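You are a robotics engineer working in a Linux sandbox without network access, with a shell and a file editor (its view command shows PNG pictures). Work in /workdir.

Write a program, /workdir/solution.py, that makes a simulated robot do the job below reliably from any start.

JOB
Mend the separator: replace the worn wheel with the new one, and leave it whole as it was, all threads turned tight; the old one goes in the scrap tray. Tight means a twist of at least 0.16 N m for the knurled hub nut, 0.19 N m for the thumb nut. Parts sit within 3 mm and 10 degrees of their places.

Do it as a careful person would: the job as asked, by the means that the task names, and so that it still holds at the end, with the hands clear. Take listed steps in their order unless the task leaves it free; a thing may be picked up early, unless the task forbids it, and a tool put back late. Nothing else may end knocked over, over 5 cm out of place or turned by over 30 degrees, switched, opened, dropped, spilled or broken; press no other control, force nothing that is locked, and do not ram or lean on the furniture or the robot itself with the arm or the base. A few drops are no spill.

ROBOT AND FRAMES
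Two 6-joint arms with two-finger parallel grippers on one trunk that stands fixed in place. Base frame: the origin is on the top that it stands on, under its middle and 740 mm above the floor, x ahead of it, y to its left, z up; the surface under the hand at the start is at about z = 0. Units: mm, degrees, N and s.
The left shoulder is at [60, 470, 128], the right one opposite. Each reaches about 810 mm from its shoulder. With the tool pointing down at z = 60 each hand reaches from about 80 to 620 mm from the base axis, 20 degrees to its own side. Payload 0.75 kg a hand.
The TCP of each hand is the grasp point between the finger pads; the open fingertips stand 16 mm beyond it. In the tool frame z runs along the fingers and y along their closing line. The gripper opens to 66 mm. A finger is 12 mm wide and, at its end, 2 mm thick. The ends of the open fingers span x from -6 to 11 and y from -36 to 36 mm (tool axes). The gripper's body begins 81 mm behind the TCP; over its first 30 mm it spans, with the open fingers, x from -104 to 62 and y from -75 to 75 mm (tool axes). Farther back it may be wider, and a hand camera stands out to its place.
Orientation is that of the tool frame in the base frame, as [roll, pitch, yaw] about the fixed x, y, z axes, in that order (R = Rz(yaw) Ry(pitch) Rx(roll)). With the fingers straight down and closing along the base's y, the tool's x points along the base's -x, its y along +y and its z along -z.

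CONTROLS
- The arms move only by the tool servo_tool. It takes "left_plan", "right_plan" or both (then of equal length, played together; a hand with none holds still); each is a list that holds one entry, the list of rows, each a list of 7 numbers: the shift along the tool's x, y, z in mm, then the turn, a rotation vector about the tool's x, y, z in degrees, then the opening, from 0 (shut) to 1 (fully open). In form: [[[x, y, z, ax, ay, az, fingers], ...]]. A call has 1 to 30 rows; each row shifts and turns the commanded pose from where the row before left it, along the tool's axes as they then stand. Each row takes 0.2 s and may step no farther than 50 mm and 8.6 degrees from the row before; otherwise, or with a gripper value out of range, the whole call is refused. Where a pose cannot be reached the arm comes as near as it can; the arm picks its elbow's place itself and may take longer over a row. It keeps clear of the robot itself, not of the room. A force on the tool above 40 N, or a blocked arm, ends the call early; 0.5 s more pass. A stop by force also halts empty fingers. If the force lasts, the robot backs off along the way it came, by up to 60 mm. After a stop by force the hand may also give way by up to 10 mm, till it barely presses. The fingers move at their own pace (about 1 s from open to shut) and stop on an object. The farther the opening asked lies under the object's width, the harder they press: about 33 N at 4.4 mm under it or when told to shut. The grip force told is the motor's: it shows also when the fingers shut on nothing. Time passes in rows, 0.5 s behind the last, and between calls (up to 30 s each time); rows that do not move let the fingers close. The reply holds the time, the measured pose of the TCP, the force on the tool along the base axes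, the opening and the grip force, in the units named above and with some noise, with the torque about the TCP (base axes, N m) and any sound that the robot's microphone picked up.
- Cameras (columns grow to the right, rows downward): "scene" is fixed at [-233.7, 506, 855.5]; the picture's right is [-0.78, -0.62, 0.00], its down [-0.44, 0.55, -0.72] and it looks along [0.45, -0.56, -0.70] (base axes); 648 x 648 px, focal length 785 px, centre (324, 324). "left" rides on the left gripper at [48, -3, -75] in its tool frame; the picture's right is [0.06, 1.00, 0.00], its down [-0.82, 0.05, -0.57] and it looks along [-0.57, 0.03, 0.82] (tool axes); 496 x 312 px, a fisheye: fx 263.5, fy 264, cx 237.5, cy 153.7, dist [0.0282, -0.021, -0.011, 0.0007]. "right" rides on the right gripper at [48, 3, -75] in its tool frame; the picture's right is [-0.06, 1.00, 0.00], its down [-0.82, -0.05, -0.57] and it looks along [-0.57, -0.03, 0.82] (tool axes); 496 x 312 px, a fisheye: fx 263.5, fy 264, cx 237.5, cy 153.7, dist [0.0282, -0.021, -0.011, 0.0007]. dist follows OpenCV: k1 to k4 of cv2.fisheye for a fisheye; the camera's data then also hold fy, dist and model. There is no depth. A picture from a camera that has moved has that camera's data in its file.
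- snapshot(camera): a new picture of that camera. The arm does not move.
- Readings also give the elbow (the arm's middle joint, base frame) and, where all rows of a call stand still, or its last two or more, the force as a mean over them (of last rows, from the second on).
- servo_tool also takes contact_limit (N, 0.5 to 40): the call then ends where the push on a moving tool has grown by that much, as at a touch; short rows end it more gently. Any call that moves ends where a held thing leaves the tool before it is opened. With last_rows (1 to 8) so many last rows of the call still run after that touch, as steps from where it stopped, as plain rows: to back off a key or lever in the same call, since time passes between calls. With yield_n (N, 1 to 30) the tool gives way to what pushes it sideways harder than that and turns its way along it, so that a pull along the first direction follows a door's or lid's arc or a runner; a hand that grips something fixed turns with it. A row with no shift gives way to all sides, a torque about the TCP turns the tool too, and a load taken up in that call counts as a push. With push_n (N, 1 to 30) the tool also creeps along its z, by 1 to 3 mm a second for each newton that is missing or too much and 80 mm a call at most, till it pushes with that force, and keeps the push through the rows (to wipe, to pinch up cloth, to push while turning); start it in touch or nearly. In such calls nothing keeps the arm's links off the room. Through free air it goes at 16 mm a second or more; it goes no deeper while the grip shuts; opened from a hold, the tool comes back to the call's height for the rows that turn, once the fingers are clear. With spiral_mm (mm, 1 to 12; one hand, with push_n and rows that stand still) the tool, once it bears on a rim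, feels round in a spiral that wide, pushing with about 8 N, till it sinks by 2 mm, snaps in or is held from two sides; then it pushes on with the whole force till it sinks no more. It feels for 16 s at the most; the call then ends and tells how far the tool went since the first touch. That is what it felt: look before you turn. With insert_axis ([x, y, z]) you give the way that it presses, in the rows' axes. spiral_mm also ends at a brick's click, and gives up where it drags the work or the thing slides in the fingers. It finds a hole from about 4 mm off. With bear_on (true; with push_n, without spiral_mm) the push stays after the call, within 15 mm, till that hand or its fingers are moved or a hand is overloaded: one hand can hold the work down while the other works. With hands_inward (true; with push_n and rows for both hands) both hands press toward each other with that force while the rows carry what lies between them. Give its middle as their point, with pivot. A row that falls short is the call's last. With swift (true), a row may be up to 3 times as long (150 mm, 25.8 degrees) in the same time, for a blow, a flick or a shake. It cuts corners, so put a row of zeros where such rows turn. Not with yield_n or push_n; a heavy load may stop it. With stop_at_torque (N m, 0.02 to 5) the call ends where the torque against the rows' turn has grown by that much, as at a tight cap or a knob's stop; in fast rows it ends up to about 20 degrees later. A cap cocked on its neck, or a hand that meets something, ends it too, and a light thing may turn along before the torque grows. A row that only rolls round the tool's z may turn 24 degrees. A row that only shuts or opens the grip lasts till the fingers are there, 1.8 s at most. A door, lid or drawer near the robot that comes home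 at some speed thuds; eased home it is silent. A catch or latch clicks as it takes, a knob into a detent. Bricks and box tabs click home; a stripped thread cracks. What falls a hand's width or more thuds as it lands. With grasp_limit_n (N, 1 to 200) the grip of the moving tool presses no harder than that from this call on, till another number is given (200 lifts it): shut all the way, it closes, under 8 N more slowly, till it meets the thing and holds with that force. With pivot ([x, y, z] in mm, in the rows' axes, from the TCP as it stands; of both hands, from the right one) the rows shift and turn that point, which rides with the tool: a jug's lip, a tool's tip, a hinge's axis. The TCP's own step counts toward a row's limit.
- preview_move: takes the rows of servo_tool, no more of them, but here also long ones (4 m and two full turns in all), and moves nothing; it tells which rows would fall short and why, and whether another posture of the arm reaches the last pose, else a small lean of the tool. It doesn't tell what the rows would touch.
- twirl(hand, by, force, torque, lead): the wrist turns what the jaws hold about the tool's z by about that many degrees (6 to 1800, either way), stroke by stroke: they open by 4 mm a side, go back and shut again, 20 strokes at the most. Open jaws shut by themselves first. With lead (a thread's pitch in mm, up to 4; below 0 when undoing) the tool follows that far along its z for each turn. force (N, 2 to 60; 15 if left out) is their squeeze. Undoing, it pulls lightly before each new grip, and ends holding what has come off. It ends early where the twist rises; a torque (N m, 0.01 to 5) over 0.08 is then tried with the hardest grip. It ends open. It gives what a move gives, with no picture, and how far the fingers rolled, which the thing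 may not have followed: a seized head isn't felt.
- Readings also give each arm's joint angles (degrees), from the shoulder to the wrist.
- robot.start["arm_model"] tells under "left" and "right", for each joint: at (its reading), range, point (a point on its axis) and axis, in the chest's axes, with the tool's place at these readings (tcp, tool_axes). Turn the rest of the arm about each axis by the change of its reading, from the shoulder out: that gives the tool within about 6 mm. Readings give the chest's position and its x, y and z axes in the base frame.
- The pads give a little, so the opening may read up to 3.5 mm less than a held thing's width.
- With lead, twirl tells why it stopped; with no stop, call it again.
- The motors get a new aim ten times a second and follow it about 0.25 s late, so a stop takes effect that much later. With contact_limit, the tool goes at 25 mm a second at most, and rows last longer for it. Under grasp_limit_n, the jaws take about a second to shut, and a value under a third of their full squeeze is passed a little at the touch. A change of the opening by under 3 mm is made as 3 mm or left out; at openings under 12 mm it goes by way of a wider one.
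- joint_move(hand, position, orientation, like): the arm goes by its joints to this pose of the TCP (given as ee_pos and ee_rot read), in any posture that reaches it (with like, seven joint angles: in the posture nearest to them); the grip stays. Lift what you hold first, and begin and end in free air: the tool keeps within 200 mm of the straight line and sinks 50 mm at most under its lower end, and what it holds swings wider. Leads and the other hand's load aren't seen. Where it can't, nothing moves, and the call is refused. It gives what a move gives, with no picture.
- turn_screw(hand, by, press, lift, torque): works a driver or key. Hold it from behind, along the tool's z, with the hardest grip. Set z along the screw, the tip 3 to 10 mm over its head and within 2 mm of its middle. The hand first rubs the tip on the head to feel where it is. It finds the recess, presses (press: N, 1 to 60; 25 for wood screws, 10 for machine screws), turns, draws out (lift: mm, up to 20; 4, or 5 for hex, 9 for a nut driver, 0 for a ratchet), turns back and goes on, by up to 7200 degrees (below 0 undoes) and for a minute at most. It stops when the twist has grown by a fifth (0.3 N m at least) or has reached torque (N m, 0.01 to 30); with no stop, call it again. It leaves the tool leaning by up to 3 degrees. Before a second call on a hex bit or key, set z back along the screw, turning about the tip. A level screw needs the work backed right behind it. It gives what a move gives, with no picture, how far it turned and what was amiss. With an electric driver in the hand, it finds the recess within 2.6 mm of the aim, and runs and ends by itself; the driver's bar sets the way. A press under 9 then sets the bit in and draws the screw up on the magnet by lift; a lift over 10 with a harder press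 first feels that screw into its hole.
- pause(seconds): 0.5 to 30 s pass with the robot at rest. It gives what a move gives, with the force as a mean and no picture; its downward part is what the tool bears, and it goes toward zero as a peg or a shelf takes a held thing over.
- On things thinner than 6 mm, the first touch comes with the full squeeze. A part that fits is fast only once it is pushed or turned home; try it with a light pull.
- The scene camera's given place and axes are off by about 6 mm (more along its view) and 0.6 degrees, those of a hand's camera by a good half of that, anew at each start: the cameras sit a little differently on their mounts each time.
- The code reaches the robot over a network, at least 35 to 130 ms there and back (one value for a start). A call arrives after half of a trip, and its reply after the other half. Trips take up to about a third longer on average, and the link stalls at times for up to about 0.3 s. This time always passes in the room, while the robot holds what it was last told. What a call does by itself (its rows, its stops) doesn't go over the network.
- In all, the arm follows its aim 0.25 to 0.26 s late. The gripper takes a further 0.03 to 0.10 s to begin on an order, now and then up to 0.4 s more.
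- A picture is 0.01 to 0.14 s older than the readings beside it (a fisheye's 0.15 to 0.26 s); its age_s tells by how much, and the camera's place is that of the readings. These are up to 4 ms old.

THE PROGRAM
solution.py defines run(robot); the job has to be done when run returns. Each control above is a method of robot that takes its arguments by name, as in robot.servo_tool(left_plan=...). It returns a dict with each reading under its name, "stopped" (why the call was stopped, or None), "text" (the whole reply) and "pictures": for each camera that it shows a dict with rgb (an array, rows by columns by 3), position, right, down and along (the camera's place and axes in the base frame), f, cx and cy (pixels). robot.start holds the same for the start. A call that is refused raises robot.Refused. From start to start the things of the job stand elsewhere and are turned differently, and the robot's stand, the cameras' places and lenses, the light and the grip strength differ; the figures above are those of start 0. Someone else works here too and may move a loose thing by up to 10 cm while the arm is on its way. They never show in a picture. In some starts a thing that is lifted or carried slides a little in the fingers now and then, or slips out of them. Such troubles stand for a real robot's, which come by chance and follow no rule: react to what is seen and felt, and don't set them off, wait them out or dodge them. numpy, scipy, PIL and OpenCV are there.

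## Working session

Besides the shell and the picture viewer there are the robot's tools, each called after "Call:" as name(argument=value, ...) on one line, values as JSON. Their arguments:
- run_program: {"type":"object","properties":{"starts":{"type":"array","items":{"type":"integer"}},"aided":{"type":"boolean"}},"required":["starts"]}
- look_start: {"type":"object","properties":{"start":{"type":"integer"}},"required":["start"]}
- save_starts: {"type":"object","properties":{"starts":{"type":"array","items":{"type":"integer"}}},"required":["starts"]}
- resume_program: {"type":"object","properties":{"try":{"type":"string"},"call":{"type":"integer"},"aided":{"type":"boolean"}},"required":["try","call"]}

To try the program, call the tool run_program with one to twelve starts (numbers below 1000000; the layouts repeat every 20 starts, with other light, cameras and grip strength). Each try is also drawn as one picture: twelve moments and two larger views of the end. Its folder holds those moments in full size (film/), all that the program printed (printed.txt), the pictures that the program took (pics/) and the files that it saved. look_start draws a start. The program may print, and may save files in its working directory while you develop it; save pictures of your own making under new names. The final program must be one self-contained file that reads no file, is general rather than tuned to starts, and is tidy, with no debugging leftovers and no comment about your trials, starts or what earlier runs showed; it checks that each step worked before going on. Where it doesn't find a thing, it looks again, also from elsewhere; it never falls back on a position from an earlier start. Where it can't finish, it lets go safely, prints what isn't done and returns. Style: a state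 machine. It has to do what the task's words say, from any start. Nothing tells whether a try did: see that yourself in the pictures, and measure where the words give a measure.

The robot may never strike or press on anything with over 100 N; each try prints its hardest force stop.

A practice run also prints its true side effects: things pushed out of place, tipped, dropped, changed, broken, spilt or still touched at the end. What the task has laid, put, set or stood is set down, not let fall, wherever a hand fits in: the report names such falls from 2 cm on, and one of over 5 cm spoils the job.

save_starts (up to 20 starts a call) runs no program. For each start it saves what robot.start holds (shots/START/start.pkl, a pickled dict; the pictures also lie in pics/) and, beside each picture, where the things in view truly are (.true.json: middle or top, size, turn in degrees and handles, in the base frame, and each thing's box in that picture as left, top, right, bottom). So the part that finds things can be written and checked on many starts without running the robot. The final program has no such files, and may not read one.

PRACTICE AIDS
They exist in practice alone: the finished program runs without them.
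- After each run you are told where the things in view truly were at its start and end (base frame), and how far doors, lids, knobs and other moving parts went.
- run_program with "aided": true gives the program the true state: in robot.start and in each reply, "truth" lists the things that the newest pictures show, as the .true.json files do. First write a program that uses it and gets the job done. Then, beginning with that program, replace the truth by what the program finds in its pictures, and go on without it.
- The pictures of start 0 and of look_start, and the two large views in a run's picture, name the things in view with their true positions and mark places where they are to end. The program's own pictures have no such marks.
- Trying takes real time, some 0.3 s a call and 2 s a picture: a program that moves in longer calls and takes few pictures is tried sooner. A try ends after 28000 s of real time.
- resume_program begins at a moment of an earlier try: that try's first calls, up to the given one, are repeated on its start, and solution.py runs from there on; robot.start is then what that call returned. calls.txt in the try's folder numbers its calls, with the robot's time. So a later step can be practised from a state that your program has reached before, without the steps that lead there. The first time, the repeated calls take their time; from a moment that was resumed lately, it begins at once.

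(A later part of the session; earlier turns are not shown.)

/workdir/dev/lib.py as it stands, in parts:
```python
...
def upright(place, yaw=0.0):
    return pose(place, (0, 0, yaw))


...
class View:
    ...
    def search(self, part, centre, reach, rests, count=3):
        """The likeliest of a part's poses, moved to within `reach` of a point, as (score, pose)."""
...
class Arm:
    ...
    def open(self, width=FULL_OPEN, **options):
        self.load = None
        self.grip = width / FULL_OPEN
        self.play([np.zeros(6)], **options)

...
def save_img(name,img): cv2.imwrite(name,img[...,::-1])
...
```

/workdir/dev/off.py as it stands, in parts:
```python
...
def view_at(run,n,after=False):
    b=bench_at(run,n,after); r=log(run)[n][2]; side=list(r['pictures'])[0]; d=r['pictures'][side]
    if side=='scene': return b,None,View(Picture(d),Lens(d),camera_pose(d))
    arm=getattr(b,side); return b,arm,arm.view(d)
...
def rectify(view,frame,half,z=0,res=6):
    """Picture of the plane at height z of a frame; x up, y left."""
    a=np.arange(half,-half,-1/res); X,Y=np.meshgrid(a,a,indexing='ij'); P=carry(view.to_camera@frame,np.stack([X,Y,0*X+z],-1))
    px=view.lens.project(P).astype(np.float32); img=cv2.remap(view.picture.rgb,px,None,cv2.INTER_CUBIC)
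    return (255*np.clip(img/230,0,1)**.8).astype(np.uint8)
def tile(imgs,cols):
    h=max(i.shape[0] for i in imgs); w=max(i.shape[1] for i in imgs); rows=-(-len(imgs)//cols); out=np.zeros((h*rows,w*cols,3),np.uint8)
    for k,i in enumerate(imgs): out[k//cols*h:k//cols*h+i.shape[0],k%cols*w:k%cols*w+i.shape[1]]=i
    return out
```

Call:
run_program(starts=[60,61,62,63,64,65,66,67,68,69,70,71], aided=true)

```text
start 60: the program ran to its end; ended at 1611 s after 688 calls; force stops 0; side effects: none; picture: runs/017_start60/film.png
truly, at the start (base frame, mm): new wheel middle [160.0, -38.0, 11.0], turned -178.0 degrees; spacer collar middle [280.0, 60.0, 78.0], turned -90.0 degrees; wheel guard middle [280.0, 60.0, 125.0], turned -90.0 degrees; thumb nut middle [280.0, 112.0, 125.0], turned -90.0 degrees; thumb nut middle [280.0, 8.0, 125.0], turned -90.0 degrees; worn wheel middle [280.0, 60.0, 61.0], turned -90.0 degrees; scrap tray top [290.0, 320.0, 3.0], turned -90.0 degrees; scrap tray middle [290.0, 320.0, 15.0], turned -90.0 degrees; leaflet middle [493.0, 24.0, 133.0], turned -87.0 degrees; grip housing middle [340.0, 730.0, 53.0], turned -90.0 degrees
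truly, at the end (base frame, mm): new wheel middle [280.0, 60.0, 61.0], turned -90.0 degrees; spacer collar middle [280.0, 60.0, 78.0], turned -87.0 degrees; wheel guard middle [281.0, 59.0, 124.0], turned -90.0 degrees; thumb nut middle [280.0, 112.0, 125.0], turned 114.0 degrees; thumb nut middle [280.0, 8.0, 125.0], turned 121.0 degrees; worn wheel middle [289.0, 319.0, 15.0], turned -29.0 degrees; scrap tray top [290.0, 320.0, 3.0], turned -90.0 degrees; scrap tray middle [290.0, 320.0, 15.0], turned -90.0 degrees; grip housing middle [340.0, 730.0, 53.0], turned -90.0 degrees; clamp ring middle [235.0, 710.0, 7.0], turned -90.0 degrees
DROP new wheel at d 0 z 116
put_on: the new wheel has slipped out of the fingers
the spacer collar sits badly in the fingers
DROP hub nut at d 71 z 142
put_on: the hub nut has slipped out of the fingers
start_thread: the hub nut hasn't taken its thread
DROP left thumb nut at d 11 z 136
put_on: the left thumb nut has slipped out of the fingers
The separator is mended.
END t 1610.6 cpu 231

start 61: the program ran to its end; ended at 1417 s after 665 calls; force stops 1, the hardest at 40 N; side effects: none; picture: runs/017_start61/film.png
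truly, at the start (base frame, mm): new wheel middle [105.0, 2.0, 11.0], turned 92.0 degrees; spacer collar middle [330.0, 60.0, 78.0], turned -90.0 degrees; wheel guard middle [330.0, 60.0, 125.0], turned -90.0 degrees; thumb nut middle [330.0, 112.0, 125.0], turned -90.0 degrees; thumb nut middle [330.0, 8.0, 125.0], turned -90.0 degrees; worn wheel middle [330.0, 60.0, 61.0], turned -90.0 degrees; scrap tray top [340.0, 320.0, 3.0], turned -90.0 degrees; scrap tray middle [340.0, 320.0, 15.0], turned -90.0 degrees; leaflet middle [520.0, -7.0, 133.0], turned -80.0 degrees; grip housing middle [390.0, 730.0, 53.0], turned -90.0 degrees
truly, at the end (base frame, mm): new wheel middle [330.0, 60.0, 61.0], turned -88.0 degrees; spacer collar middle [330.0, 60.0, 78.0], turned -40.0 degrees; wheel guard middle [330.0, 61.0, 124.0], turned -90.0 degrees; thumb nut middle [330.0, 112.0, 125.0], turned 121.0 degrees; thumb nut middle [330.0, 8.0, 125.0], turned 103.0 degrees; worn wheel middle [340.0, 319.0, 15.0], turned -23.0 degrees; scrap tray top [340.0, 320.0, 3.0], turned -90.0 degrees; scrap tray middle [340.0, 320.0, 15.0], turned -90.0 degrees; grip housing middle [390.0, 730.0, 53.0], turned -90.0 degrees; clamp ring middle [285.0, 710.0, 7.0], turned -90.0 degrees
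DROP spacer collar at d 20 z 137
put_on: the spacer collar has slipped out of the fingers
DROP wheel guard at d 25 z 143
put_on: the wheel guard has slipped out of the fingers
screw_down: stopped in row 3 (left hand): the force on the tool passed its limit at 40 N (the readings are from after the stop); the commanded pose is now the measured one
DROP left thumb nut at d 2 z 140
put_on: the left thumb nut has slipped out of the fingers
the left thumb nut stands 4 mm above its seat
unscrew: stopped in row 6 (left hand): the held thing left the tool; the commanded pose is now the measured one
The separator is mended.
END t 1416.5 cpu 161

start 62: the program ran to its end; ended at 1322 s after 615 calls; force stops 0; side effects: none; picture: runs/017_start62/film.png
truly, at the start (base frame, mm): new wheel middle [147.0, 7.0, 11.0], turned -55.0 degrees; spacer collar middle [330.0, 60.0, 78.0], turned -90.0 degrees; wheel guard middle [330.0, 60.0, 125.0], turned -90.0 degrees; thumb nut middle [330.0, 112.0, 125.0], turned -90.0 degrees; thumb nut middle [330.0, 8.0, 125.0], turned -90.0 degrees; worn wheel middle [330.0, 60.0, 61.0], turned -90.0 degrees; scrap tray top [340.0, 320.0, 3.0], turned -90.0 degrees; scrap tray middle [340.0, 320.0, 15.0], turned -90.0 degrees
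truly, at the end (base frame, mm): new wheel middle [330.0, 60.0, 61.0], turned -92.0 degrees; spacer collar middle [330.0, 60.0, 78.0], turned 118.0 degrees; wheel guard middle [329.0, 61.0, 124.0], turned -90.0 degrees; thumb nut middle [330.0, 112.0, 125.0], turned 153.0 degrees; thumb nut middle [330.0, 8.0, 125.0], turned 134.0 degrees; worn wheel middle [325.0, 319.0, 15.0], turned 78.0 degrees; scrap tray top [340.0, 320.0, 3.0], turned -90.0 degrees; scrap tray middle [340.0, 320.0, 15.0], turned -90.0 degrees; grip housing middle [390.0, 730.0, 53.0], turned -90.0 degrees; clamp ring middle [285.0, 710.0, 7.0], turned -90.0 degrees
park: the spacer collar has slipped out of the fingers
park: the spacer collar has slipped out of the fingers
DROP worn wheel at d 20 z 127
scrap: the worn wheel has slipped out of the fingers
DROP spacer collar at d 2 z 103
put_on: the spacer collar has slipped out of the fingers
DROP right thumb nut at d 89 z 142
put_on: the right thumb nut has slipped out of the fingers
The separator is mended.
END t 1322.0 cpu 144

start 63: the program ran to its end; ended at 1258 s after 574 calls; force stops 0; side effects: none; picture: runs/017_start63/film.png
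truly, at the start (base frame, mm): new wheel middle [163.0, 59.0, 11.0], turned 120.0 degrees; spacer collar middle [330.0, 60.0, 78.0], turned -90.0 degrees; wheel guard middle [330.0, 60.0, 125.0], turned -90.0 degrees; thumb nut middle [330.0, 112.0, 125.0], turned -90.0 degrees; thumb nut middle [330.0, 8.0, 125.0], turned -90.0 degrees; worn wheel middle [330.0, 60.0, 61.0], turned -90.0 degrees; scrap tray top [340.0, 320.0, 3.0], turned -90.0 degrees; scrap tray middle [340.0, 320.0, 15.0], turned -90.0 degrees
truly, at the end (base frame, mm): new wheel middle [330.0, 60.0, 61.0], turned -88.0 degrees; spacer collar middle [330.0, 60.0, 78.0], turned -88.0 degrees; wheel guard middle [329.0, 59.0, 124.0], turned -90.0 degrees; thumb nut middle [330.0, 112.0, 125.0], turned 149.0 degrees; thumb nut middle [330.0, 8.0, 125.0], turned -137.0 degrees; worn wheel middle [339.0, 318.0, 15.0], turned -24.0 degrees; scrap tray top [340.0, 320.0, 3.0], turned -90.0 degrees; scrap tray middle [340.0, 320.0, 15.0], turned -90.0 degrees; grip housing middle [390.0, 730.0, 53.0], turned -90.0 degrees; clamp ring middle [285.0, 710.0, 7.0], turned -90.0 degrees
DROP new wheel at d 25 z 137
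put_on: the new wheel has slipped out of the fingers
DROP hub nut at d 0 z 107
put_on: the hub nut has slipped out of the fingers
the hub nut stands 7 mm above its seat
unscrew: stopped in row 6 (left hand): the held thing left the tool; the commanded pose is now the measured one
DROP right thumb nut at d 25 z 138
put_on: the right thumb nut has slipped out of the fingers
The separator is mended.
END t 1258.2 cpu 115

start 64: the program ran to its end; ended at 1071 s after 509 calls; force stops 0; side effects: none; picture: runs/017_start64/film.png
truly, at the start (base frame, mm): new wheel middle [315.0, -177.0, 11.0], turned -176.0 degrees; spacer collar middle [330.0, 60.0, 78.0], turned -90.0 degrees; wheel guard middle [330.0, 60.0, 125.0], turned -90.0 degrees; knurled hub nut middle [330.0, 60.0, 91.0], turned -90.0 degrees; thumb nut middle [330.0, 112.0, 125.0], turned -90.0 degrees; thumb nut middle [330.0, 8.0, 125.0], turned -90.0 degrees; worn wheel middle [330.0, 60.0, 61.0], turned -90.0 degrees; scrap tray top [340.0, 320.0, 3.0], turned -90.0 degrees; scrap tray middle [340.0, 320.0, 15.0], turned -90.0 degrees; leaflet middle [558.0, 136.0, 133.0], turned -101.0 degrees
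truly, at the end (base frame, mm): new wheel middle [330.0, 60.0, 61.0], turned -90.0 degrees; spacer collar middle [330.0, 60.0, 78.0], turned -84.0 degrees; wheel guard middle [248.0, 37.0, 13.0], turned -91.0 degrees; knurled hub nut middle [330.0, 60.0, 91.0], turned -171.0 degrees; thumb nut middle [209.0, 141.0, 8.0], turned -138.0 degrees; thumb nut middle [149.0, 100.0, 8.0], turned -47.0 degrees; worn wheel middle [337.0, 318.0, 15.0], turned -23.0 degrees; scrap tray top [340.0, 320.0, 3.0], turned -90.0 degrees; scrap tray middle [340.0, 320.0, 15.0], turned -90.0 degrees; grip housing middle [390.0, 730.0, 53.0], turned -90.0 degrees; clamp ring middle [285.0, 710.0, 7.0], turned -90.0 degrees; leaflet middle [558.0, 136.0, 133.0], turned -101.0 degrees
DROP new wheel at d 69 z 136
put_on: the new wheel has slipped out of the fingers
fetch: the fingers missed the new wheel
the spacer collar sits badly in the fingers
DROP wheel guard at d 40 z 135
put_on: the wheel guard has slipped out of the fingers
fetch: no hand gets at the wheel guard
fetch: no hand gets at the wheel guard
fetch: no hand gets at the wheel guard
fetch: no hand gets at the wheel guard
Not done: the wheel guard isn't on its seat; the right thumb nut isn't on its seat; the left thumb nut isn't on its seat.
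END t 1071.5 cpu 159

start 65: the program ran to its end; ended at 1372 s after 618 calls; force stops 0; side effects: none; picture: runs/017_start65/film.png
truly, at the start (base frame, mm): new wheel middle [263.0, -109.0, 11.0], turned 111.0 degrees; spacer collar middle [230.0, 60.0, 78.0], turned -90.0 degrees; wheel guard middle [230.0, 60.0, 125.0], turned -90.0 degrees; thumb nut middle [230.0, 112.0, 125.0], turned -90.0 degrees; thumb nut middle [230.0, 8.0, 125.0], turned -90.0 degrees; worn wheel middle [230.0, 60.0, 61.0], turned -90.0 degrees; scrap tray top [240.0, 320.0, 3.0], turned -90.0 degrees; scrap tray middle [240.0, 320.0, 15.0], turned -90.0 degrees; leaflet middle [482.0, 100.0, 133.0], turned -81.0 degrees
truly, at the end (base frame, mm): new wheel middle [230.0, 60.0, 61.0], turned -88.0 degrees; spacer collar middle [230.0, 60.0, 78.0], turned 90.0 degrees; wheel guard middle [231.0, 60.0, 124.0], turned -90.0 degrees; thumb nut middle [230.0, 112.0, 125.0], turned 128.0 degrees; thumb nut middle [230.0, 8.0, 125.0], turned 102.0 degrees; worn wheel middle [232.0, 318.0, 15.0], turned 121.0 degrees; scrap tray top [240.0, 320.0, 3.0], turned -90.0 degrees; scrap tray middle [240.0, 320.0, 15.0], turned -90.0 degrees; grip housing middle [290.0, 730.0, 53.0], turned -90.0 degrees; clamp ring middle [185.0, 710.0, 7.0], turned -90.0 degrees; leaflet middle [482.0, 100.0, 133.0], turned -81.0 degrees
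DROP worn wheel at d 1 z 97
scrap: the worn wheel has slipped out of the fingers
DROP spacer collar at d 2 z 101
put_on: the spacer collar has slipped out of the fingers
DROP wheel guard at d 0 z 134
put_on: the wheel guard has slipped out of the fingers
The separator is mended.
END t 1371.9 cpu 162

start 66: the program ran to its end; ended at 1764 s after 737 calls; force stops 0; side effects: none; picture: runs/017_start66/film.png
truly, at the start (base frame, mm): new wheel middle [219.0, 29.0, 11.0], turned 80.0 degrees; spacer collar middle [330.0, 60.0, 78.0], turned -90.0 degrees; wheel guard middle [330.0, 60.0, 125.0], turned -90.0 degrees; thumb nut middle [330.0, 112.0, 125.0], turned -90.0 degrees; thumb nut middle [330.0, 8.0, 125.0], turned -90.0 degrees; worn wheel middle [330.0, 60.0, 61.0], turned -90.0 degrees; scrap tray top [340.0, 320.0, 3.0], turned -90.0 degrees; scrap tray middle [340.0, 320.0, 15.0], turned -90.0 degrees; leaflet middle [575.0, 26.0, 133.0], turned -77.0 degrees
truly, at the end (base frame, mm): new wheel middle [330.0, 60.0, 61.0], turned -92.0 degrees; spacer collar middle [330.0, 60.0, 78.0], turned 173.0 degrees; wheel guard middle [329.0, 60.0, 124.0], turned -90.0 degrees; thumb nut middle [330.0, 8.0, 125.0], turned 95.0 degrees; thumb nut middle [330.0, 112.0, 125.0], turned 172.0 degrees; worn wheel middle [316.0, 321.0, 15.0], turned 95.0 degrees; scrap tray top [339.0, 320.0, 3.0], turned -90.0 degrees; scrap tray middle [339.0, 320.0, 15.0], turned -90.0 degrees; clamp ring middle [285.0, 710.0, 7.0], turned -90.0 degrees; grip housing middle [390.0, 730.0, 53.0], turned -90.0 degrees
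DROP worn wheel at d 80 z 124
scrap: the worn wheel has slipped out of the fingers
DROP hub nut at d 14 z 100
put_on: the hub nut has slipped out of the fingers
put_on: the wheel guard has slipped out of the fingers
DROP right thumb nut at d 14 z 144
put_on: the right thumb nut has slipped out of the fingers
park: there is no clear way to [202.  96.  43.]
park: the right thumb nut has slipped out of the fingers
The separator is mended.
END t 1763.5 cpu 375

start 67: the program ran to its end; ended at 3637 s after 1035 calls; force stops 0; side effects: sep nut1 on the floor; scrap tray was pushed out of place; picture: runs/017_start67/film.png
truly, at the start (base frame, mm): new wheel middle [199.0, 147.0, 11.0], turned -30.0 degrees; spacer collar middle [330.0, 60.0, 78.0], turned -90.0 degrees; wheel guard middle [330.0, 60.0, 125.0], turned -90.0 degrees; thumb nut middle [330.0, 112.0, 125.0], turned -90.0 degrees; thumb nut middle [330.0, 8.0, 125.0], turned -90.0 degrees; worn wheel middle [330.0, 60.0, 61.0], turned -90.0 degrees; scrap tray top [340.0, 320.0, 3.0], turned -90.0 degrees; scrap tray middle [340.0, 320.0, 15.0], turned -90.0 degrees; grip housing middle [390.0, 730.0, 53.0], turned -90.0 degrees; clamp ring middle [285.0, 710.0, 7.0], turned -90.0 degrees
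truly, at the end (base frame, mm): new wheel middle [330.0, 60.0, 61.0], turned -92.0 degrees; spacer collar middle [330.0, 60.0, 78.0], turned -85.0 degrees; wheel guard middle [330.0, 60.0, 125.0], turned -90.0 degrees; thumb nut middle [330.0, 8.0, 125.0], turned 136.0 degrees; worn wheel middle [350.0, 378.0, 15.0], turned 92.0 degrees; scrap tray top [351.0, 378.0, 3.0], turned -111.0 degrees; scrap tray middle [351.0, 378.0, 15.0], turned -111.0 degrees; grip housing middle [390.0, 730.0, 53.0], turned -90.0 degrees; clamp ring middle [285.0, 710.0, 7.0], turned -90.0 degrees
park: the left thumb nut has slipped out of the fingers
scrap: the worn wheel has slipped out of the fingers
DROP new wheel at d 7 z 98
put_on: the new wheel has slipped out of the fingers
DROP hub nut at d 13 z 103
put_on: the hub nut has slipped out of the fingers
DROP left thumb nut at d 2 z 134
put_on: the left thumb nut has slipped out of the fingers
find: the left thumb nut can't be found
find: the left thumb nut can't be found
find: the left thumb nut can't be found
find: the left thumb nut can't be found
Not done: the left thumb nut isn't on its seat.
END t 3637.1 cpu 1518

start 68: the program ran to its end; ended at 1706 s after 725 calls; force stops 0; side effects: none; picture: runs/017_start68/film.png
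truly, at the start (base frame, mm): new wheel middle [277.0, -82.0, 11.0], turned -87.0 degrees; spacer collar middle [330.0, 60.0, 78.0], turned -90.0 degrees; wheel guard middle [330.0, 60.0, 125.0], turned -90.0 degrees; knurled hub nut middle [330.0, 60.0, 91.0], turned -90.0 degrees; thumb nut middle [330.0, 112.0, 125.0], turned -90.0 degrees; thumb nut middle [330.0, 8.0, 125.0], turned -90.0 degrees; worn wheel middle [330.0, 60.0, 61.0], turned -90.0 degrees; scrap tray top [340.0, 320.0, 3.0], turned -90.0 degrees; scrap tray middle [340.0, 320.0, 15.0], turned -90.0 degrees; leaflet middle [571.0, 66.0, 133.0], turned -103.0 degrees
truly, at the end (base frame, mm): new wheel middle [330.0, 60.0, 61.0], turned -89.0 degrees; spacer collar middle [330.0, 60.0, 78.0], turned -52.0 degrees; wheel guard middle [330.0, 61.0, 124.0], turned -90.0 degrees; knurled hub nut middle [330.0, 60.0, 91.0], turned 14.0 degrees; thumb nut middle [330.0, 112.0, 125.0], turned 171.0 degrees; thumb nut middle [330.0, 8.0, 125.0], turned 145.0 degrees; worn wheel middle [340.0, 316.0, 15.0], turned -23.0 degrees; scrap tray top [340.0, 320.0, 3.0], turned -90.0 degrees; scrap tray middle [340.0, 320.0, 15.0], turned -90.0 degrees; grip housing middle [390.0, 730.0, 53.0], turned -90.0 degrees; clamp ring middle [285.0, 710.0, 7.0], turned -90.0 degrees
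park: the hub nut has slipped out of the fingers
DROP spacer collar at d 22 z 135
put_on: the spacer collar has slipped out of the fingers
fetch: the hub nut has slipped out of the fingers
DROP wheel guard at d 80 z 139
put_on: the wheel guard has slipped out of the fingers
DROP left thumb nut at d 8 z 143
put_on: the left thumb nut has slipped out of the fingers
The separator is mended.
END t 1706.4 cpu 319

start 69: the program ran to its end; ended at 1552 s after 710 calls; force stops 0; side effects: none; picture: runs/017_start69/film.png
truly, at the start (base frame, mm): new wheel middle [204.0, -112.0, 11.0], turned 33.0 degrees; wheel guard middle [330.0, 60.0, 125.0], turned -90.0 degrees; thumb nut middle [330.0, 112.0, 125.0], turned -90.0 degrees; thumb nut middle [330.0, 8.0, 125.0], turned -90.0 degrees; worn wheel middle [330.0, 60.0, 61.0], turned -90.0 degrees; scrap tray top [340.0, 320.0, 3.0], turned -90.0 degrees; scrap tray middle [340.0, 320.0, 15.0], turned -90.0 degrees; leaflet middle [582.0, 166.0, 133.0], turned -96.0 degrees
truly, at the end (base frame, mm): new wheel middle [330.0, 60.0, 61.0], turned -88.0 degrees; spacer collar middle [330.0, 60.0, 78.0], turned -70.0 degrees; wheel guard middle [329.0, 59.0, 124.0], turned -90.0 degrees; thumb nut middle [330.0, 112.0, 125.0], turned 137.0 degrees; thumb nut middle [330.0, 8.0, 125.0], turned -102.0 degrees; worn wheel middle [341.0, 319.0, 15.0], turned -158.0 degrees; scrap tray top [340.0, 320.0, 3.0], turned -90.0 degrees; scrap tray middle [340.0, 320.0, 15.0], turned -90.0 degrees; grip housing middle [390.0, 730.0, 53.0], turned -90.0 degrees; clamp ring middle [285.0, 710.0, 7.0], turned -90.0 degrees; leaflet middle [582.0, 166.0, 133.0], turned -96.0 degrees
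DROP worn wheel at d 15 z 129
scrap: the worn wheel has slipped out of the fingers
DROP spacer collar at d 66 z 139
put_on: the spacer collar has slipped out of the fingers
DROP right thumb nut at d 4 z 141
put_on: the right thumb nut has slipped out of the fingers
The separator is mended.
END t 1552.0 cpu 232

start 70: the program ran to its end; ended at 1229 s after 548 calls; force stops 0; side effects: none; picture: runs/017_start70/film.png
truly, at the start (base frame, mm): new wheel middle [333.0, -132.0, 11.0], turned -110.0 degrees; wheel guard middle [330.0, 60.0, 125.0], turned -90.0 degrees; thumb nut middle [330.0, 112.0, 125.0], turned -90.0 degrees; thumb nut middle [330.0, 8.0, 125.0], turned -90.0 degrees; worn wheel middle [330.0, 60.0, 61.0], turned -90.0 degrees; scrap tray top [340.0, 320.0, 3.0], turned -90.0 degrees; scrap tray middle [340.0, 320.0, 15.0], turned -90.0 degrees; leaflet middle [571.0, -36.0, 133.0], turned -101.0 degrees
truly, at the end (base frame, mm): new wheel middle [330.0, 60.0, 61.0], turned -91.0 degrees; spacer collar middle [330.0, 60.0, 78.0], turned -82.0 degrees; wheel guard middle [149.0, -1.0, 13.0], turned 135.0 degrees; knurled hub nut middle [233.0, 100.0, 8.0], turned -161.0 degrees; thumb nut middle [207.0, 163.0, 8.0], turned -136.0 degrees; thumb nut middle [138.0, 105.0, 8.0], turned -65.0 degrees; worn wheel middle [339.0, 317.0, 15.0], turned -25.0 degrees; scrap tray top [340.0, 320.0, 3.0], turned -90.0 degrees; scrap tray middle [340.0, 320.0, 15.0], turned -90.0 degrees
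DROP new wheel at d 19 z 141
put_on: the new wheel has slipped out of the fingers
DROP hub nut at d 65 z 128
put_on: the hub nut has slipped out of the fingers
start_thread: the hub nut hasn't taken its thread
start_thread: the hub nut hasn't taken its thread
the hub nut sits badly in the fingers
start_thread: the hub nut hasn't taken its thread
start_thread: the hub nut hasn't taken its thread
Not done: the hub nut isn't on its seat; the wheel guard isn't on its seat; the right thumb nut isn't on its seat; the left thumb nut isn't on its seat.
END t 1229.0 cpu 169

start 71: the program ran to its end; ended at 1415 s after 637 calls; force stops 0; side effects: none; picture: runs/017_start71/film.png
truly, at the start (base frame, mm): new wheel middle [379.0, -141.0, 11.0], turned -127.0 degrees; spacer collar middle [330.0, 60.0, 78.0], turned -90.0 degrees; wheel guard middle [330.0, 60.0, 125.0], turned -90.0 degrees; knurled hub nut middle [330.0, 60.0, 91.0], turned -90.0 degrees; thumb nut middle [330.0, 112.0, 125.0], turned -90.0 degrees; thumb nut middle [330.0, 8.0, 125.0], turned -90.0 degrees; worn wheel middle [330.0, 60.0, 61.0], turned -90.0 degrees; scrap tray top [340.0, 320.0, 3.0], turned -90.0 degrees; scrap tray middle [340.0, 320.0, 15.0], turned -90.0 degrees; leaflet middle [581.0, 58.0, 133.0], turned -88.0 degrees
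truly, at the end (base frame, mm): new wheel middle [330.0, 60.0, 61.0], turned -91.0 degrees; spacer collar middle [330.0, 60.0, 78.0], turned -83.0 degrees; wheel guard middle [330.0, 60.0, 124.0], turned -89.0 degrees; knurled hub nut middle [330.0, 60.0, 91.0], turned 16.0 degrees; thumb nut middle [330.0, 112.0, 125.0], turned -168.0 degrees; thumb nut middle [330.0, 8.0, 125.0], turned 150.0 degrees; worn wheel middle [337.0, 319.0, 15.0], turned -24.0 degrees; scrap tray top [340.0, 320.0, 3.0], turned -90.0 degrees; scrap tray middle [340.0, 320.0, 15.0], turned -90.0 degrees; grip housing middle [390.0, 730.0, 53.0], turned -90.0 degrees; clamp ring middle [285.0, 710.0, 7.0], turned -90.0 degrees
DROP new wheel at d 1 z 107
put_on: the new wheel has slipped out of the fingers
DROP wheel guard at d 0 z 140
put_on: the wheel guard has slipped out of the fingers
DROP left thumb nut at d 5 z 137
put_on: the left thumb nut has slipped out of the fingers
The separator is mended.
END t 1414.9 cpu 196
```

```bash
cd /workdir; cp -r src src_v4; awk '/DROP/ && /hub nut/{f=1} f' runs/017_start70/trace.txt | cut -c1-260 | head -130
```

```text
!! DROP ('put_on', 'hub nut') [-44.35  47.22   0.  ] [286.47 107.79 128.02]
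!! put_on: the hub nut has slipped out of the fingers
== recover [hub nut] call 395 t 833 cpu 88
== find [hub nut] call 397 t 836 cpu 89
   likely [399] hub nut -> ['[326.9,127.5,73.,179.8,91.4]', '[326.8,111.5,72.6,-0.2,88.6]', '[333.9,128.,64.8,-179.3,90.4]', '[334.2,112.,64.7,0.7,89.6]'] T[220.,108.]z0y-7t180  cpu 112
   pinpoint [405] hub nut [326.9,127.5,73.,179.8,91.4] -> None T[220.,108.]z0y-7t180 ['0.19', '0.19', '0.25', '0.36', '0.36']  cpu 120
   likely [407] hub nut -> ['[221.5,105.2,0.,-0.,0.]', '[281.4,55.,65.2,0.4,87.9]', '[265.4,54.8,65.8,0.4,92.1]', '[265.3,23.4,67.1,0.6,92.4]'] T[220.,108.]z0y-7t180  cpu 143
   pinpoint [413] hub nut [221.5,105.2,0.,-0.,0.] -> [221.2,105.2,-0.8,-0.,0.] T[220.,108.]z0y-7t180 ['0.79', '0.79', '0.76', '0.41', '0.60', '0.60', '0.53', '0.46', '0.38', '0.46']  cpu 150
== fetch [hub nut] call 413 t 927 cpu 150
   sight [415] left hub nut -> [221.5,105.4,-0.3,0.,0.] T[220.,108.]z0y-7t180 sup 0.74 d[0.3,0.2,0.5,-0.2,-0.,0.]
   lower [417] tcp [220.6,106.2,19.2] w 6 op 41.8 F [0.3,-0.5,1.] Mz -0.02 err [-1.2,1.3,-1.5,0.1,0.1,-0.]
   settle [419] err [0.4,0.3,-0.7,0.3,0.1,0.1]
   shut [420] tcp [222.4,105.9,20.1] w 6 op 28.6 F [-1.2,2.,0.5] Mz -0.01 sq 33.2
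== put_on [hub nut] call 421 t 947 cpu 151
   grip [424] True off [-0.3,0.1,19.] at [327.6,56.7,111.3,168.1,4.3] T[327.,61.]z109y160t179 sup 0.77 d[-0.1,0.1,1.4,3.9,1.1,-0.1]
   settle [428] err [-0.2,0.7,-0.6,0.3,0.4,0.]
   [429 servo_tool] stopped in row 2 (left hand): it sank and bears again, or is held from two sides; the commanded pose is now the measured one
   push 8 {'spiral_mm': 3} [429] tcp [331.,56.2,103.8] w 166 op 28.4 F [0.8,1.5,2.7] Mz 0.01 load [331.5,54.2,84.9] STOP
== start_thread [hub nut] call 429 t 970 cpu 152
   roll -331 [430] tcp [330.8,57.2,105.] w -164 op 28.2 F [-0.7,1.,1.6] Mz 0.03
   nudge [0.,0.,4.5] [431] tcp [330.7,57.3,105.5] w -165 op 28.2 F [-0.3,1.,-1.5] Mz 0.03
   nudge [0,0,2] [432] tcp [330.6,57.2,107.1] w -165 op 28.2 F [-0.4,1.3,-1.4] Mz 0.00
   nudge [0,0,2] [433] tcp [330.5,57.2,107.7] w -165 op 28.2 F [0.4,1.,-2.] Mz -0.01
!! start_thread: the hub nut hasn't taken its thread
== recover [hub nut] call 433 t 979 cpu 152
== park [hub nut] call 434 t 982 cpu 152
   spot [230.7,96.6,0.,-75.,0.] rest [230.7,96.6,0.,-75.,0.]
   grip [436] True off [-0.6,0.1,18.6] at [231.6,94.2,20.9,-74.5,0.7] T[229.,97.]z18y-87t175 sup 0.70 d[-0.3,-0.3,0.6,-0.7,0.,0.1] | sup 0.70 d[-0.3,-0.2,0.3,-0.3,0.,0.2]
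   lower [437] tcp [231.6,95.8,20.4] w -70 op 28.2 F [-0.8,0.1,-1.] Mz -0.03 load [232.5,96.2,1.7] STOP err [1.9,-0.,9.6,-0.1,-0.4,-0.]
   sight [440] left hub nut -> [232.3,96.7,-0.2,-75.,0.] T[230.,99.]z0y-87t177 sup 0.83 d[-0.1,-0.6,-0.2,-0.2,0.,-0.]
== fetch [hub nut] call 440 t 994 cpu 154
   sight [442] left hub nut -> [232.3,96.7,-0.1,-75.,0.] T[230.,99.]z0y-87t177 sup 0.76 d[-0.,0.1,0.1,-0.3,0.1,-0.]
   lower [444] tcp [231.5,95.3,18.8] w -70 op 41.1 F [0.,0.4,1.1] Mz 0.01 err [-0.4,-1.,-2.1,0.1,0.3,-0.]
   settle [445] err [-0.5,0.1,-0.1,0.8,0.5,-0.2]
   shut [446] tcp [232.,96.1,21.3] w -70 op 28.2 F [-0.7,2.5,0.1] Mz 0.02 sq 32.3
== put_on [hub nut] call 447 t 1003 cpu 155
   grip [450] True off [0.3,0.3,20.4] at [330.7,57.,109.3,168.2,5.] T[331.,60.]z107y156t180 sup 0.73 d[-0.3,0.2,1.,4.1,1.6,0.]
   settle [456] err [-0.1,-0.6,1.,0.2,0.5,-0.2]
   [457 servo_tool] stopped in row 2 (left hand): it sank and bears again, or is held from two sides; the commanded pose is now the measured one
   push 8 {'spiral_mm': 3} [457] tcp [331.1,57.3,104.7] w 165 op 28.2 F [-0.5,0.8,2.8] Mz 0.01 load [331.9,54.8,84.5] STOP
== start_thread [hub nut] call 457 t 1028 cpu 156
   roll -330 [458] tcp [330.1,57.4,105.9] w -165 op 28.2 F [-2.,3.2,4.6] Mz 0.07
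   nudge [0.,0.,4.5] [459] tcp [330.2,57.4,105.9] w -165 op 28.2 F [-1.2,2.3,1.5] Mz 0.07
   nudge [0,0,2] [460] tcp [329.9,57.7,105.9] w -165 op 28.2 F [-0.1,2.4,-1.5] Mz 0.01
   nudge [0,0,2] [461] tcp [329.8,57.7,106.] w -165 op 28.2 F [-0.2,0.3,-1.4] Mz 0.01
   nudge [0,0,2] [462] tcp [330.,57.3,109.1] w -165 op 28.2 F [-1.2,1.7,-0.7] Mz 0.03
!! start_thread: the hub nut hasn't taken its thread
== recover [hub nut] call 462 t 1038 cpu 156
== park [hub nut] call 463 t 1040 cpu 156
   spot [230.7,96.6,0.,-74.7,0.] rest [230.7,96.6,0.,-74.7,0.]
   grip [465] True off [0.2,0.4,20.1] at [233.1,96.2,24.6,-74.6,0.9] T[231.,99.]z22y-89t176 sup 0.61 d[-0.6,-0.7,0.1,-2.3,1.7,0.1] | sup 0.59 d[-0.1,-0.1,0.3,-0.4,0.1,0.1]
   lower [466] tcp [231.1,95.,21.] w -69 op 28.2 F [0.5,0.4,0.8] Mz 0.02 load [232.4,96.4,1.] STOP err [1.7,-0.,8.8,0.,-0.3,0.4]
   sight [469] left hub nut -> [231.6,96.5,-0.6,-74.7,0.] T[230.,100.]z0y-88t179 sup 0.80 d[0.2,0.,-0.6,-0.2,0.,-0.]
== fetch [hub nut] call 469 t 1052 cpu 158
   sight [471] left hub nut -> [231.5,96.8,-0.3,-74.8,0.] T[230.,100.]z0y-88t179 sup 0.81 d[-0.1,-0.7,0.3,-0.2,0.,-0.]
   lower [473] tcp [231.9,96.9,19.2] w -24 op 41.1 F [0.3,-0.7,0.8] Mz 0.00 err [0.4,0.7,-1.5,-0.3,-0.1,0.3]
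   settle [477] err [0.6,0.1,0.7,0.8,0.3,-0.2]
   shut [478] tcp [232.3,96.6,21.3] w -25 op 29.0 F [-0.2,0.9,2.7] Mz -0.05 sq 33.0
== put_on [hub nut] call 479 t 1066 cpu 159
   grip [482] True off [-0.9,0.1,20.2] at [332.1,59.2,108.2,123.4,5.5] T[331.,63.]z106y110t180 sup 0.67 d[-0.3,0.7,1.5,5.,1.6,-0.]
!! the hub nut sits badly in the fingers
== park [hub nut] call 482 t 1074 cpu 160
   spot [230.7,96.6,0.,-119.8,0.] rest [230.7,96.6,0.,-119.8,0.]
   grip [485] True off [-0.9,0.1,20.1] at [232.8,97.7,22.,-119.2,0.1] T[231.,101.]z19y-133t175 sup 0.63 d[0.,-0.1,-0.,-0.2,-0.,0.] | sup 0.62 d[0.,-0.,0.,-0.,-0.,0.1]
   lower [486] tcp [233.1,97.5,21.6] w -69 op 29.0 F [-0.4,1.3,0.2] Mz -0.02 load [234.3,98.5,1.5] STOP err [3.4,1.8,9.5,0.4,-0.4,0.6]
   sight [489] left hub nut -> [233.3,98.9,-0.6,-119.8,0.] T[232.,102.]z0y-133t178 sup 0.85 d[-0.9,-0.6,-0.6,-0.,0.1,0.]
== fetch [hub nut] call 489 t 1090 cpu 162
   sight [491] left hub nut -> [233.9,98.9,-0.2,-119.8,0.] T[232.,102.]z0y-133t178 sup 0.74 d[-0.5,0.,0.4,-0.2,0.1,-0.]
   lower [493] tcp [232.9,99.2,20.] w -85 op 40.9 F [0.4,0.4,1.] Mz -0.06 err [-0.4,0.6,-0.9,0.1,0.1,-0.]
   settle [494] err [-0.3,-0.,0.,0.3,0.4,0.4]
   shut [495] tcp [233.9,96.9,21.1] w -85 op 28.2 F [-0.1,-0.2,1.5] Mz 0.03 sq 32.5
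== put_on [hub nut] call 496 t 1100 cpu 162
   grip [499] True off [0.9,0.1,19.9] at [329.5,56.3,110.8,137.6,5.] T[329.,60.]z109y124t179 sup 0.74 d[-0.2,0.2,1.4,4.2,1.7,0.]
   settle [501] err [0.3,0.1,-0.6,-0.2,0.1,0.1]
   [502 servo_tool] stopped in row 2 (left hand): it sank and bears again, or is held from two sides; the commanded pose is now the measured one
   push 8 {'spiral_mm': 3} [502] tcp [329.8,58.,104.2] w 165 op 28.2 F [1.1,0.6,2.7] Mz 0.01 load [331.,54.9,84.5] STOP
== start_thread [hub nut] call 502 t 1122 cpu 164
   roll -330 [503] tcp [330.4,57.2,104.2] w -165 op 28.2 F [-2.4,2.7,9.3] Mz 0.09
   nudge [0.,0.,4.5] [504] tcp [330.5,57.3,104.2] w -165 op 28.2 F [-0.1,0.6,4.] Mz -0.01
   nudge [0,0,2] [505] tcp [330.5,57.3,104.3] w -165 op 28.2 F [-0.5,-0.3,1.1] Mz -0.02
   nudge [0,0,2] [506] tcp [329.8,58.1,104.7] w -165 op 28.2 F [-1.3,0.9,-1.2] Mz 0.03
   nudge [0,0,2] [507] tcp [329.7,58.1,105.2] w -165 op 28.2 F [0.2,-0.7,-1.9] Mz -0.02
   nudge [0,0,2] [508] tcp [329.8,58.4,106.2] w -165 op 28.2 F [0.2,-0.6,-2.3] Mz 0.00
   nudge [0,0,2] [509] tcp [329.9,58.,107.1] w -165 op 28.2 F [1.,-1.3,-2.8] Mz 0.01
!! start_thread: the hub nut hasn't taken its thread
== recover [hub nut] call 509 t 1134 cpu 164
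== park [hub nut] call 510 t 1137 cpu 164
   spot [230.7,96.6,0.,-105.2,0.] rest [230.7,96.6,0.,-105.2,0.]
   grip [512] False off [0.9,0.1,19.9] at [234.2,95.5,24.9,-105.4,0.5] T[232.,98.]z23y-119t177 sup 0.49 d[-0.6,-0.3,-4.1,0.5,0.2,-0.1]
   lower [513] tcp [231.3,98.,20.] w -70 op 28.2 F [-1.,1.3,0.] Mz 0.04 load [233.,99.9,0.3] STOP err [2.3,3.1,8.1,0.6,-0.1,0.2]
   sight [516] left hub nut -> [232.,99.6,-0.5,-105.2,0.] T[231.,103.]z0y-119t179 sup 0.83 d[-0.,-0.2,-0.5,-0.2,0.,-0.]
== fetch [hub nut] call 516 t 1148 cpu 165
   sight [518] left hub nut -> [231.6,99.9,-0.,-105.2,0.] T[231.,103.]z0y-119t179 sup 0.78 d[-0.3,-0.8,0.4,-0.2,0.,-0.]
   lower [520] tcp [232.4,100.2,19.7] w -25 op 41.1 F [0.6,0.,0.8] Mz 0.01 err [0.7,1.,-1.2,0.1,-0.1,0.3]
   settle [523] err [-0.4,-0.4,-0.3,0.2,0.2,-0.4]
   shut [524] tcp [231.6,99.3,20.5] w -25 op 29.0 F [0.5,-1.7,3.6] Mz -0.01 sq 33.3
== put_on [hub nut] call 525 t 1161 cpu 166
   grip [528] True off [0.5,-0.1,19.3] at [330.3,57.1,111.6,92.6,4.2] T[329.,61.]z109y79t179 sup 0.68 d[0.1,-0.,1.3,4.,0.7,-0.1]
   settle [531] err [0.5,-0.5,0.4,-0.2,0.2,-0.2]
   [532 servo_tool] the left tool went since the first touch: [0.0, 0.8, -0.4]
   push 8 {'spiral_mm': 3} [533] tcp [331.5,57.4,104.1] w 163 op 29.0 F [0.6,0.,2.5] Mz 0.01 load [332.1,54.7,85.] STOP
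== start_thread [hub nut] call 533 t 1193 cpu 167
   roll -328 [534] tcp [330.2,57.9,105.4] w -165 op 28.8 F [-1.8,1.8,5.6] Mz 0.09
   nudge [0.,0.,4.5] [535] tcp [330.3,58.,105.5] w -165 op 28.8 F [-0.5,0.3,0.4] Mz 0.06
   nudge [0,0,2] [536] tcp [330.2,58.1,105.9] w -165 op 28.8 F [0.8,-0.8,-2.3] Mz 0.05
   nudge [0,0,2] [537] tcp [330.2,58.2,106.6] w -165 op 28.8 F [0.8,-1.4,-2.3] Mz 0.03
   nudge [0,0,2] [538] tcp [330.2,58.3,108.4] w -165 op 28.8 F [1.3,-0.3,-1.9] Mz 0.06
!! start_thread: the hub nut hasn't taken its thread
== finish [hub nut] call 538 t 1204 cpu 167
== recover [hub nut] call 538 t 1204 cpu 167
== park [hub nut] call 539 t 1207 cpu 167
   spot [230.7,96.6,0.,-150.2,0.] rest [230.7,96.6,0.,-150.2,0.]
   grip [541] True off [-0.1,-0.,19.1] at [235.6,94.3,25.5,-150.3,1.4] T[234.,98.]z22y-161t173 sup 0.69 d[-0.1,-0.3,0.5,0.2,-0.4,0.] | sup 0.65 d[-0.3,-0.5,0.2,-0.,0.,-0.]
   lower [542] tcp [233.7,95.,21.2] w -70 op 28.8 F [1.,0.2,-1.3] Mz -0.02 load [235.,95.7,2.1] STOP err [4.4,-0.2,9.8,-0.4,-0.8,0.2]
   sight [545] left hub nut -> [235.,96.5,-0.8,-150.2,0.] T[233.,100.]z0y-161t180 sup 0.79 d[0.,-0.3,-0.8,-0.1,0.,-0.]
!! Not done: the hub nut isn't on its seat; the wheel guard isn't on its seat; the right thumb nut isn't on its seat; the left thumb nut isn't on its seat.
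drags [2.,4.,-1.,-1.,2.,2.,2.,1.,5.,5.,0.,0.,0.,4.,1.,1.,1.,0.]
!! END t 1229.0 cpu 169
```

```bash
cd /workdir && awk '/DROP/ && /hub nut/{f=1} f' runs/017_start60/trace.txt | cut -c1-220 | head -70; grep -h "sight.*hub nut" runs/017_start*/trace.txt | sed 's/.*-> //' | awk '{print $2,$4}' | sed 's/.*t\([0-9]*\) /\1 /' | sort -n | tr '\n' ';'
```

```text
!! DROP ('put_on', 'hub nut') [-18.43 -68.34   0.  ] [262.61  -4.79 141.81]
   [295 servo_tool] heard: thud
!! put_on: the hub nut has slipped out of the fingers
== recover [hub nut] call 297 t 617 cpu 55
== find [hub nut] call 299 t 619 cpu 55
   likely [301] hub nut -> ['[286.4,-10.2,73.7,-178.8,91.3]', '[290.2,-10.3,67.,-178.9,91.7]', '[340.4,72.2,59.8,0.1,8.3]', '[298.7,101.,74.,-39.5,90.9]'] T[306.,-245.]z0y35t0  cpu 80
   pinpoint [307] hub nut [286.4,-10.2,73.7,-178.8,91.3] -> None  ['0.29', '0.32', '0.29', '0.39', '0.23']  cpu 88
   pinpoint [313] hub nut [340.4,72.2,59.8,0.1,8.3] -> None  ['0.30', '0.31', '0.28', '0.43', '0.37']  cpu 95
   pinpoint [319] hub nut [298.7,101.,74.,-39.5,90.9] -> None  ['0.25', '0.38', '0.24', '0.31', '0.27']  cpu 103
   likely [321] hub nut -> ['[349.9,54.7,65.7,-179.4,91.1]', '[349.6,70.7,65.4,0.6,88.9]', '[345.9,54.9,74.7,-179.6,91.3]', '[345.5,70.9,74.6,0.1,88.7]'] T[306.,-245.]z0y35t0  cpu 126
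   likely [323] hub nut -> ['[326.2,-250.1,0.1,-0.,0.]', '[441.9,-193.6,13.,-58.9,83.9]', '[326.8,39.5,50.6,0.4,8.7]', '[289.7,3.2,116.7,0.2,9.2]'] T[306.,-245.]z0y35t0  cpu 168
   calibrate right True [-0.8,0.6,-1.,2.3,-0.3,-0.4,0.1,0.1,-0.6,0.1,0.1,2.7,0.6,-9.5,-0.,-0.1,-0.1,1.2,0.6,-1.,282.2,64.8,0.8] T[82.,143.]z0y-91t0
   pinpoint [339] hub nut [326.2,-250.1,0.1,-0.,0.] -> [313.,-240.3,-2.,0.,0.] T[306.,-245.]z0y35t0 ['0.86', '0.86', '0.82', '0.87', '0.73', '0.67', '0.56', '0.56', '0.43', '0.42']  cpu 179
   note hub nut astray
== fetch [hub nut] call 339 t 811 cpu 179
   sight [342] right hub nut -> [310.9,-240.5,-3.5,0.,0.] T[306.,-245.]z0y35t0 sup 0.87 d[0.,-0.2,-1.5,0.1,-0.1,0.]
   note hub nut astray
   lower [344] tcp [309.8,-242.,17.6] w -133 op 42.0 F [-0.1,0.2,0.4] Mz 0.04 err [-1.1,1.3,0.1,-0.,-0.1,-0.3]
   settle [346] err [0.1,-0.1,-0.1,-0.4,-0.5,0.]
   shut [347] tcp [311.1,-243.1,17.5] w -132 op 28.8 F [-1.1,-1.1,0.3] Mz 0.01 sq 32.9
== park [hub nut] call 348 t 834 cpu 181
   spot [163.2,44.7,0.,-89.7,0.] rest [163.2,44.7,0.,-89.7,0.]
   grip [352] True off [3.5,-0.1,21.1] at [165.,40.2,17.8,-89.5,1.5] T[162.,34.]z22y-54t2 sup 0.88 d[1.4,0.,0.5,-0.1,-1.4,0.] | sup 0.88 d[0.7,0.1,-0.1,-0.,-0.2,0.]
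   lower [353] tcp [159.3,42.8,16.7] w 101 op 28.8 F [0.2,0.7,1.1] Mz 0.04 load [162.8,42.4,-4.3] STOP err [-1.2,-2.,3.3,-1.,-0.3,0.3]
   sight [356] right hub nut -> [164.2,42.8,-1.5,-89.7,0.] T[160.,36.]z0y-54t0 sup 0.72 d[-0.6,0.3,-1.5,0.,-0.1,0.]
== fetch [hub nut] call 356 t 856 cpu 183
   sight [360] left hub nut -> [162.8,38.2,-0.,-89.7,0.] T[160.,36.]z0y-54t0 sup 0.87 d[-0.4,0.2,1.4,-0.1,-0.2,0.]
   lower [362] tcp [162.5,41.6,17.8] w -13 op 41.6 F [0.7,0.1,-0.1] Mz -0.01 STOP err [-0.4,4.1,-3.2,1.2,0.3,0.3]
   settle [367] err [0.2,0.9,0.1,0.9,0.3,0.4]
   shut [368] tcp [163.1,37.7,20.9] w -13 op 28.8 F [-0.5,-0.2,2.] Mz -0.02 sq 32.6
== put_on [hub nut] call 369 t 886 cpu 185
   grip [372] True off [0.2,0.,20.7] at [283.1,64.3,113.7,103.5,0.5] T[281.,59.]z114y139t1 sup 0.90 d[-0.,0.4,0.1,1.,0.2,-0.] | sup 0.88 d[0.,0.1,0.3,0.2,0.2,0.]
   settle [376] err [0.5,-0.2,-0.1,0.1,-0.2,-0.1]
   [377 servo_tool] stopped in row 2 (left hand): it sank and bears again, or is held from two sides; the commanded pose is now the measured one
   push 8 {'spiral_mm': 3} [377] tcp [282.5,62.8,106.2] w 165 op 28.3 F [0.5,-0.1,-4.1] Mz -0.02 load [283.2,61.7,85.6] STOP
== start_thread [hub nut] call 377 t 910 cpu 186
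   roll -330 [378] tcp [283.5,63.6,105.3] w -165 op 28.1 F [-1.4,4.,4.1] Mz 0.06
   nudge [0.,0.,4.5] [379] tcp [283.6,63.6,105.2] w -165 op 28.1 F [-0.8,2.1,-0.1] Mz 0.03
   nudge [0,0,2] [380] tcp [283.7,63.7,105.3] w -165 op 28.1 F [0.,1.3,-2.3] Mz -0.01
   nudge [0,0,2] [381] tcp [283.7,63.6,106.8] w -165 op 28.1 F [0.1,1.2,-2.9] Mz 0.02
   nudge [0,0,2] [382] tcp [283.5,63.5,108.6] w -165 op 28.1 F [-1.,1.6,-1.8] Mz 0.02
!! start_thread: the hub nut hasn't taken its thread
== recover [hub nut] call 382 t 920 cpu 186
== park [hub nut] call 383 t 923 cpu 187
   spot [163.2,44.7,0.,-90.4,0.] rest [163.2,44.7,0.,-90.4,0.]
   grip [385] False off [0.2,0.,20.7] at [162.2,45.,22.6,-90.9,0.7] T[160.,42.]z17y-45t21 sup 0.14 d[-0.7,-4.3,9.2,0.7,-0.3,0.]
   lower [386] tcp [161.2,45.1,21.6] w -14 op 28.1 F [0.7,0.3,1.6] Mz 0.02 load [161.1,45.6,0.9] STOP err [-2.1,0.9,8.8,0.2,-0.1,-0.3]
   sight [389] left hub nut -> [161.6,41.7,0.1,-90.4,0.] T[159.,39.]z0y-47t0 sup 0.90 d[-0.6,0.1,0.1,0.,-0.1,-0.]
== fetch [hub nut] call 389 t 936 cpu 188
   sight [391] left hub nut -> [161.6,41.4,-0.1,-90.4,0.] T[159.,39.]z0y-47t0 sup 0.89 d[0.1,-0.3,-0.1,-0.1,-0.1,-0.]
   lower [393] tcp [161.3,41.1,19.] w -14 op 41.2 F [-0.6,0.8,0.4] Mz 0.01 err [-0.3,0.2,-1.9,0.3,0.2,-0.2]
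   settle [398] err [0.6,-0.7,-0.3,0.7,0.,0.3]
   shut [399] tcp [162.,39.9,20.8] w -13 op 28.3 F [-0.4,1.3,-0.1] Mz 0.01 sq 32.7
== put_on [hub nut] call 400 t 950 cpu 189
   grip [403] True off [1.6,-0.,20.4] at [282.5,65.2,110.7,103.4,0.4] T[280.,60.]z111y147t1 sup 0.93 d[0.2,-0.6,0.9,-0.2,0.,0.] | sup 0.89 d[0.1,-0.3,0.4,0.2,-0.,-0.]
   settle [407] err [-0.7,0.3,-1.6,-0.1,0.5,-0.]
   [408 servo_tool] the left tool went since the first touch: [-2.2, 3.2, -2.9]
   push 8 {'spiral_mm': 3} [409] tcp [282.,65.9,110.3] w 165 op 28.1 F [0.3,0.,2.4] Mz -0.01 load [282.7,63.,90.] STOP
== start_thread [hub nut] call 409 t 985 cpu 190
   roll -330 [410] tcp [281.7,65.4,107.1] w -164 op 28.1 F [-2.4,3.6,5.9] Mz 0.06
   nudge [0.,0.,4.5] [411] tcp [281.7,65.4,107.1] w -165 op 28.1 F [-0.7,2.4,4.4] Mz 0.04
   nudge [0,0,2] [412] tcp [281.8,65.4,107.1] w -165 op 28.1 F [-0.5,0.3,-1.] Mz 0.03
   nudge [0,0,2] [413] tcp [281.8,65.4,107.1] w -165 op 28.1 F [-0.9,0.5,-4.] Mz 0.06
   nudge [0,0,2] [414] tcp [281.8,65.4,107.2] w -165 op 28.1 F [0.,-0.5,-6.] Mz 0.10
   nudge [0,0,2] [415] tcp [281.8,65.4,107.2] w -165 op 28.1 F [1.3,-2.7,-8.] Mz 0.04
   nudge [0,0,2] [416] tcp [281.8,65.4,107.2] w -165 op 28.1 F [2.3,-4.3,-11.5] Mz 0.00
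   nudge [0.,0.,-14.5] [417] tcp [281.7,65.4,107.1] w -165 op 28.1 F [-1.3,2.,9.9] Mz 0.07
== screw_down [hub nut] call 417 t 997 cpu 190
   shut [422] tcp [282.5,64.5,111.] w 165 op 28.6 F [0.,1.,0.7] Mz 0.05 sq 12.0
   roll -330 [423] tcp [282.8,64.5,110.] w -165 op 28.6 F [0.,0.9,0.1] Mz 0.05
0 0.01;0 0.31;0 0.72;0 0.75;0 0.78;0 0.79;0 0.79;0 0.80;0 0.80;0 0.81;0 0.81;0 0.82;0 0.82;0 0.83;0 0.83;0 0.83;0 0.84;0 0.84;0 0.84;0 0.85;0 0.85;0 0.86;0 0.86;0 0.87;0 0.87;0 0.87;0 0.87;0 0.87;0 0.88;0 0.88;0 0.89;0 0.89;0 0.90;0 0.90;0 0.92;177 0.76;177 0.83;178 0.74;178 0.85;179 0.78;179 0.80;179 0.81;179 0.83;180 0.74;180 0.79;
```

```bash
cd /workdir && cat > /tmp/h1.py <<'E'
from off import *
import re
ims=[]
for run in ['017_start70','017_start60','017_start68','017_start66']:
    k=0
    for l in open(f'runs/{run}/trace.txt'):
        m=re.search(r'sight \[(\d+)\] left hub nut -> \[([^\]]*)\] T.*t(\d+) sup',l)
        if m and (int(m[3])>170 or int(m[3])<10):
            P=[float(x) for x in m[2].split(',')]; b,a,v=view_at(run,int(m[1])); im=rectify(v,upright(P[:3]),22,16,6)
            cv2.putText(im,f'{run[-2:]} {m[1]} t{m[3]}',(3,14),0,.5,(255,255,0),1); ims.append(im); k+=1
            if k==5: break
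save_img('/tmp/o.png',tile(ims,5))
E
dev/py /tmp/h1.py
```

```text
(no output)
```

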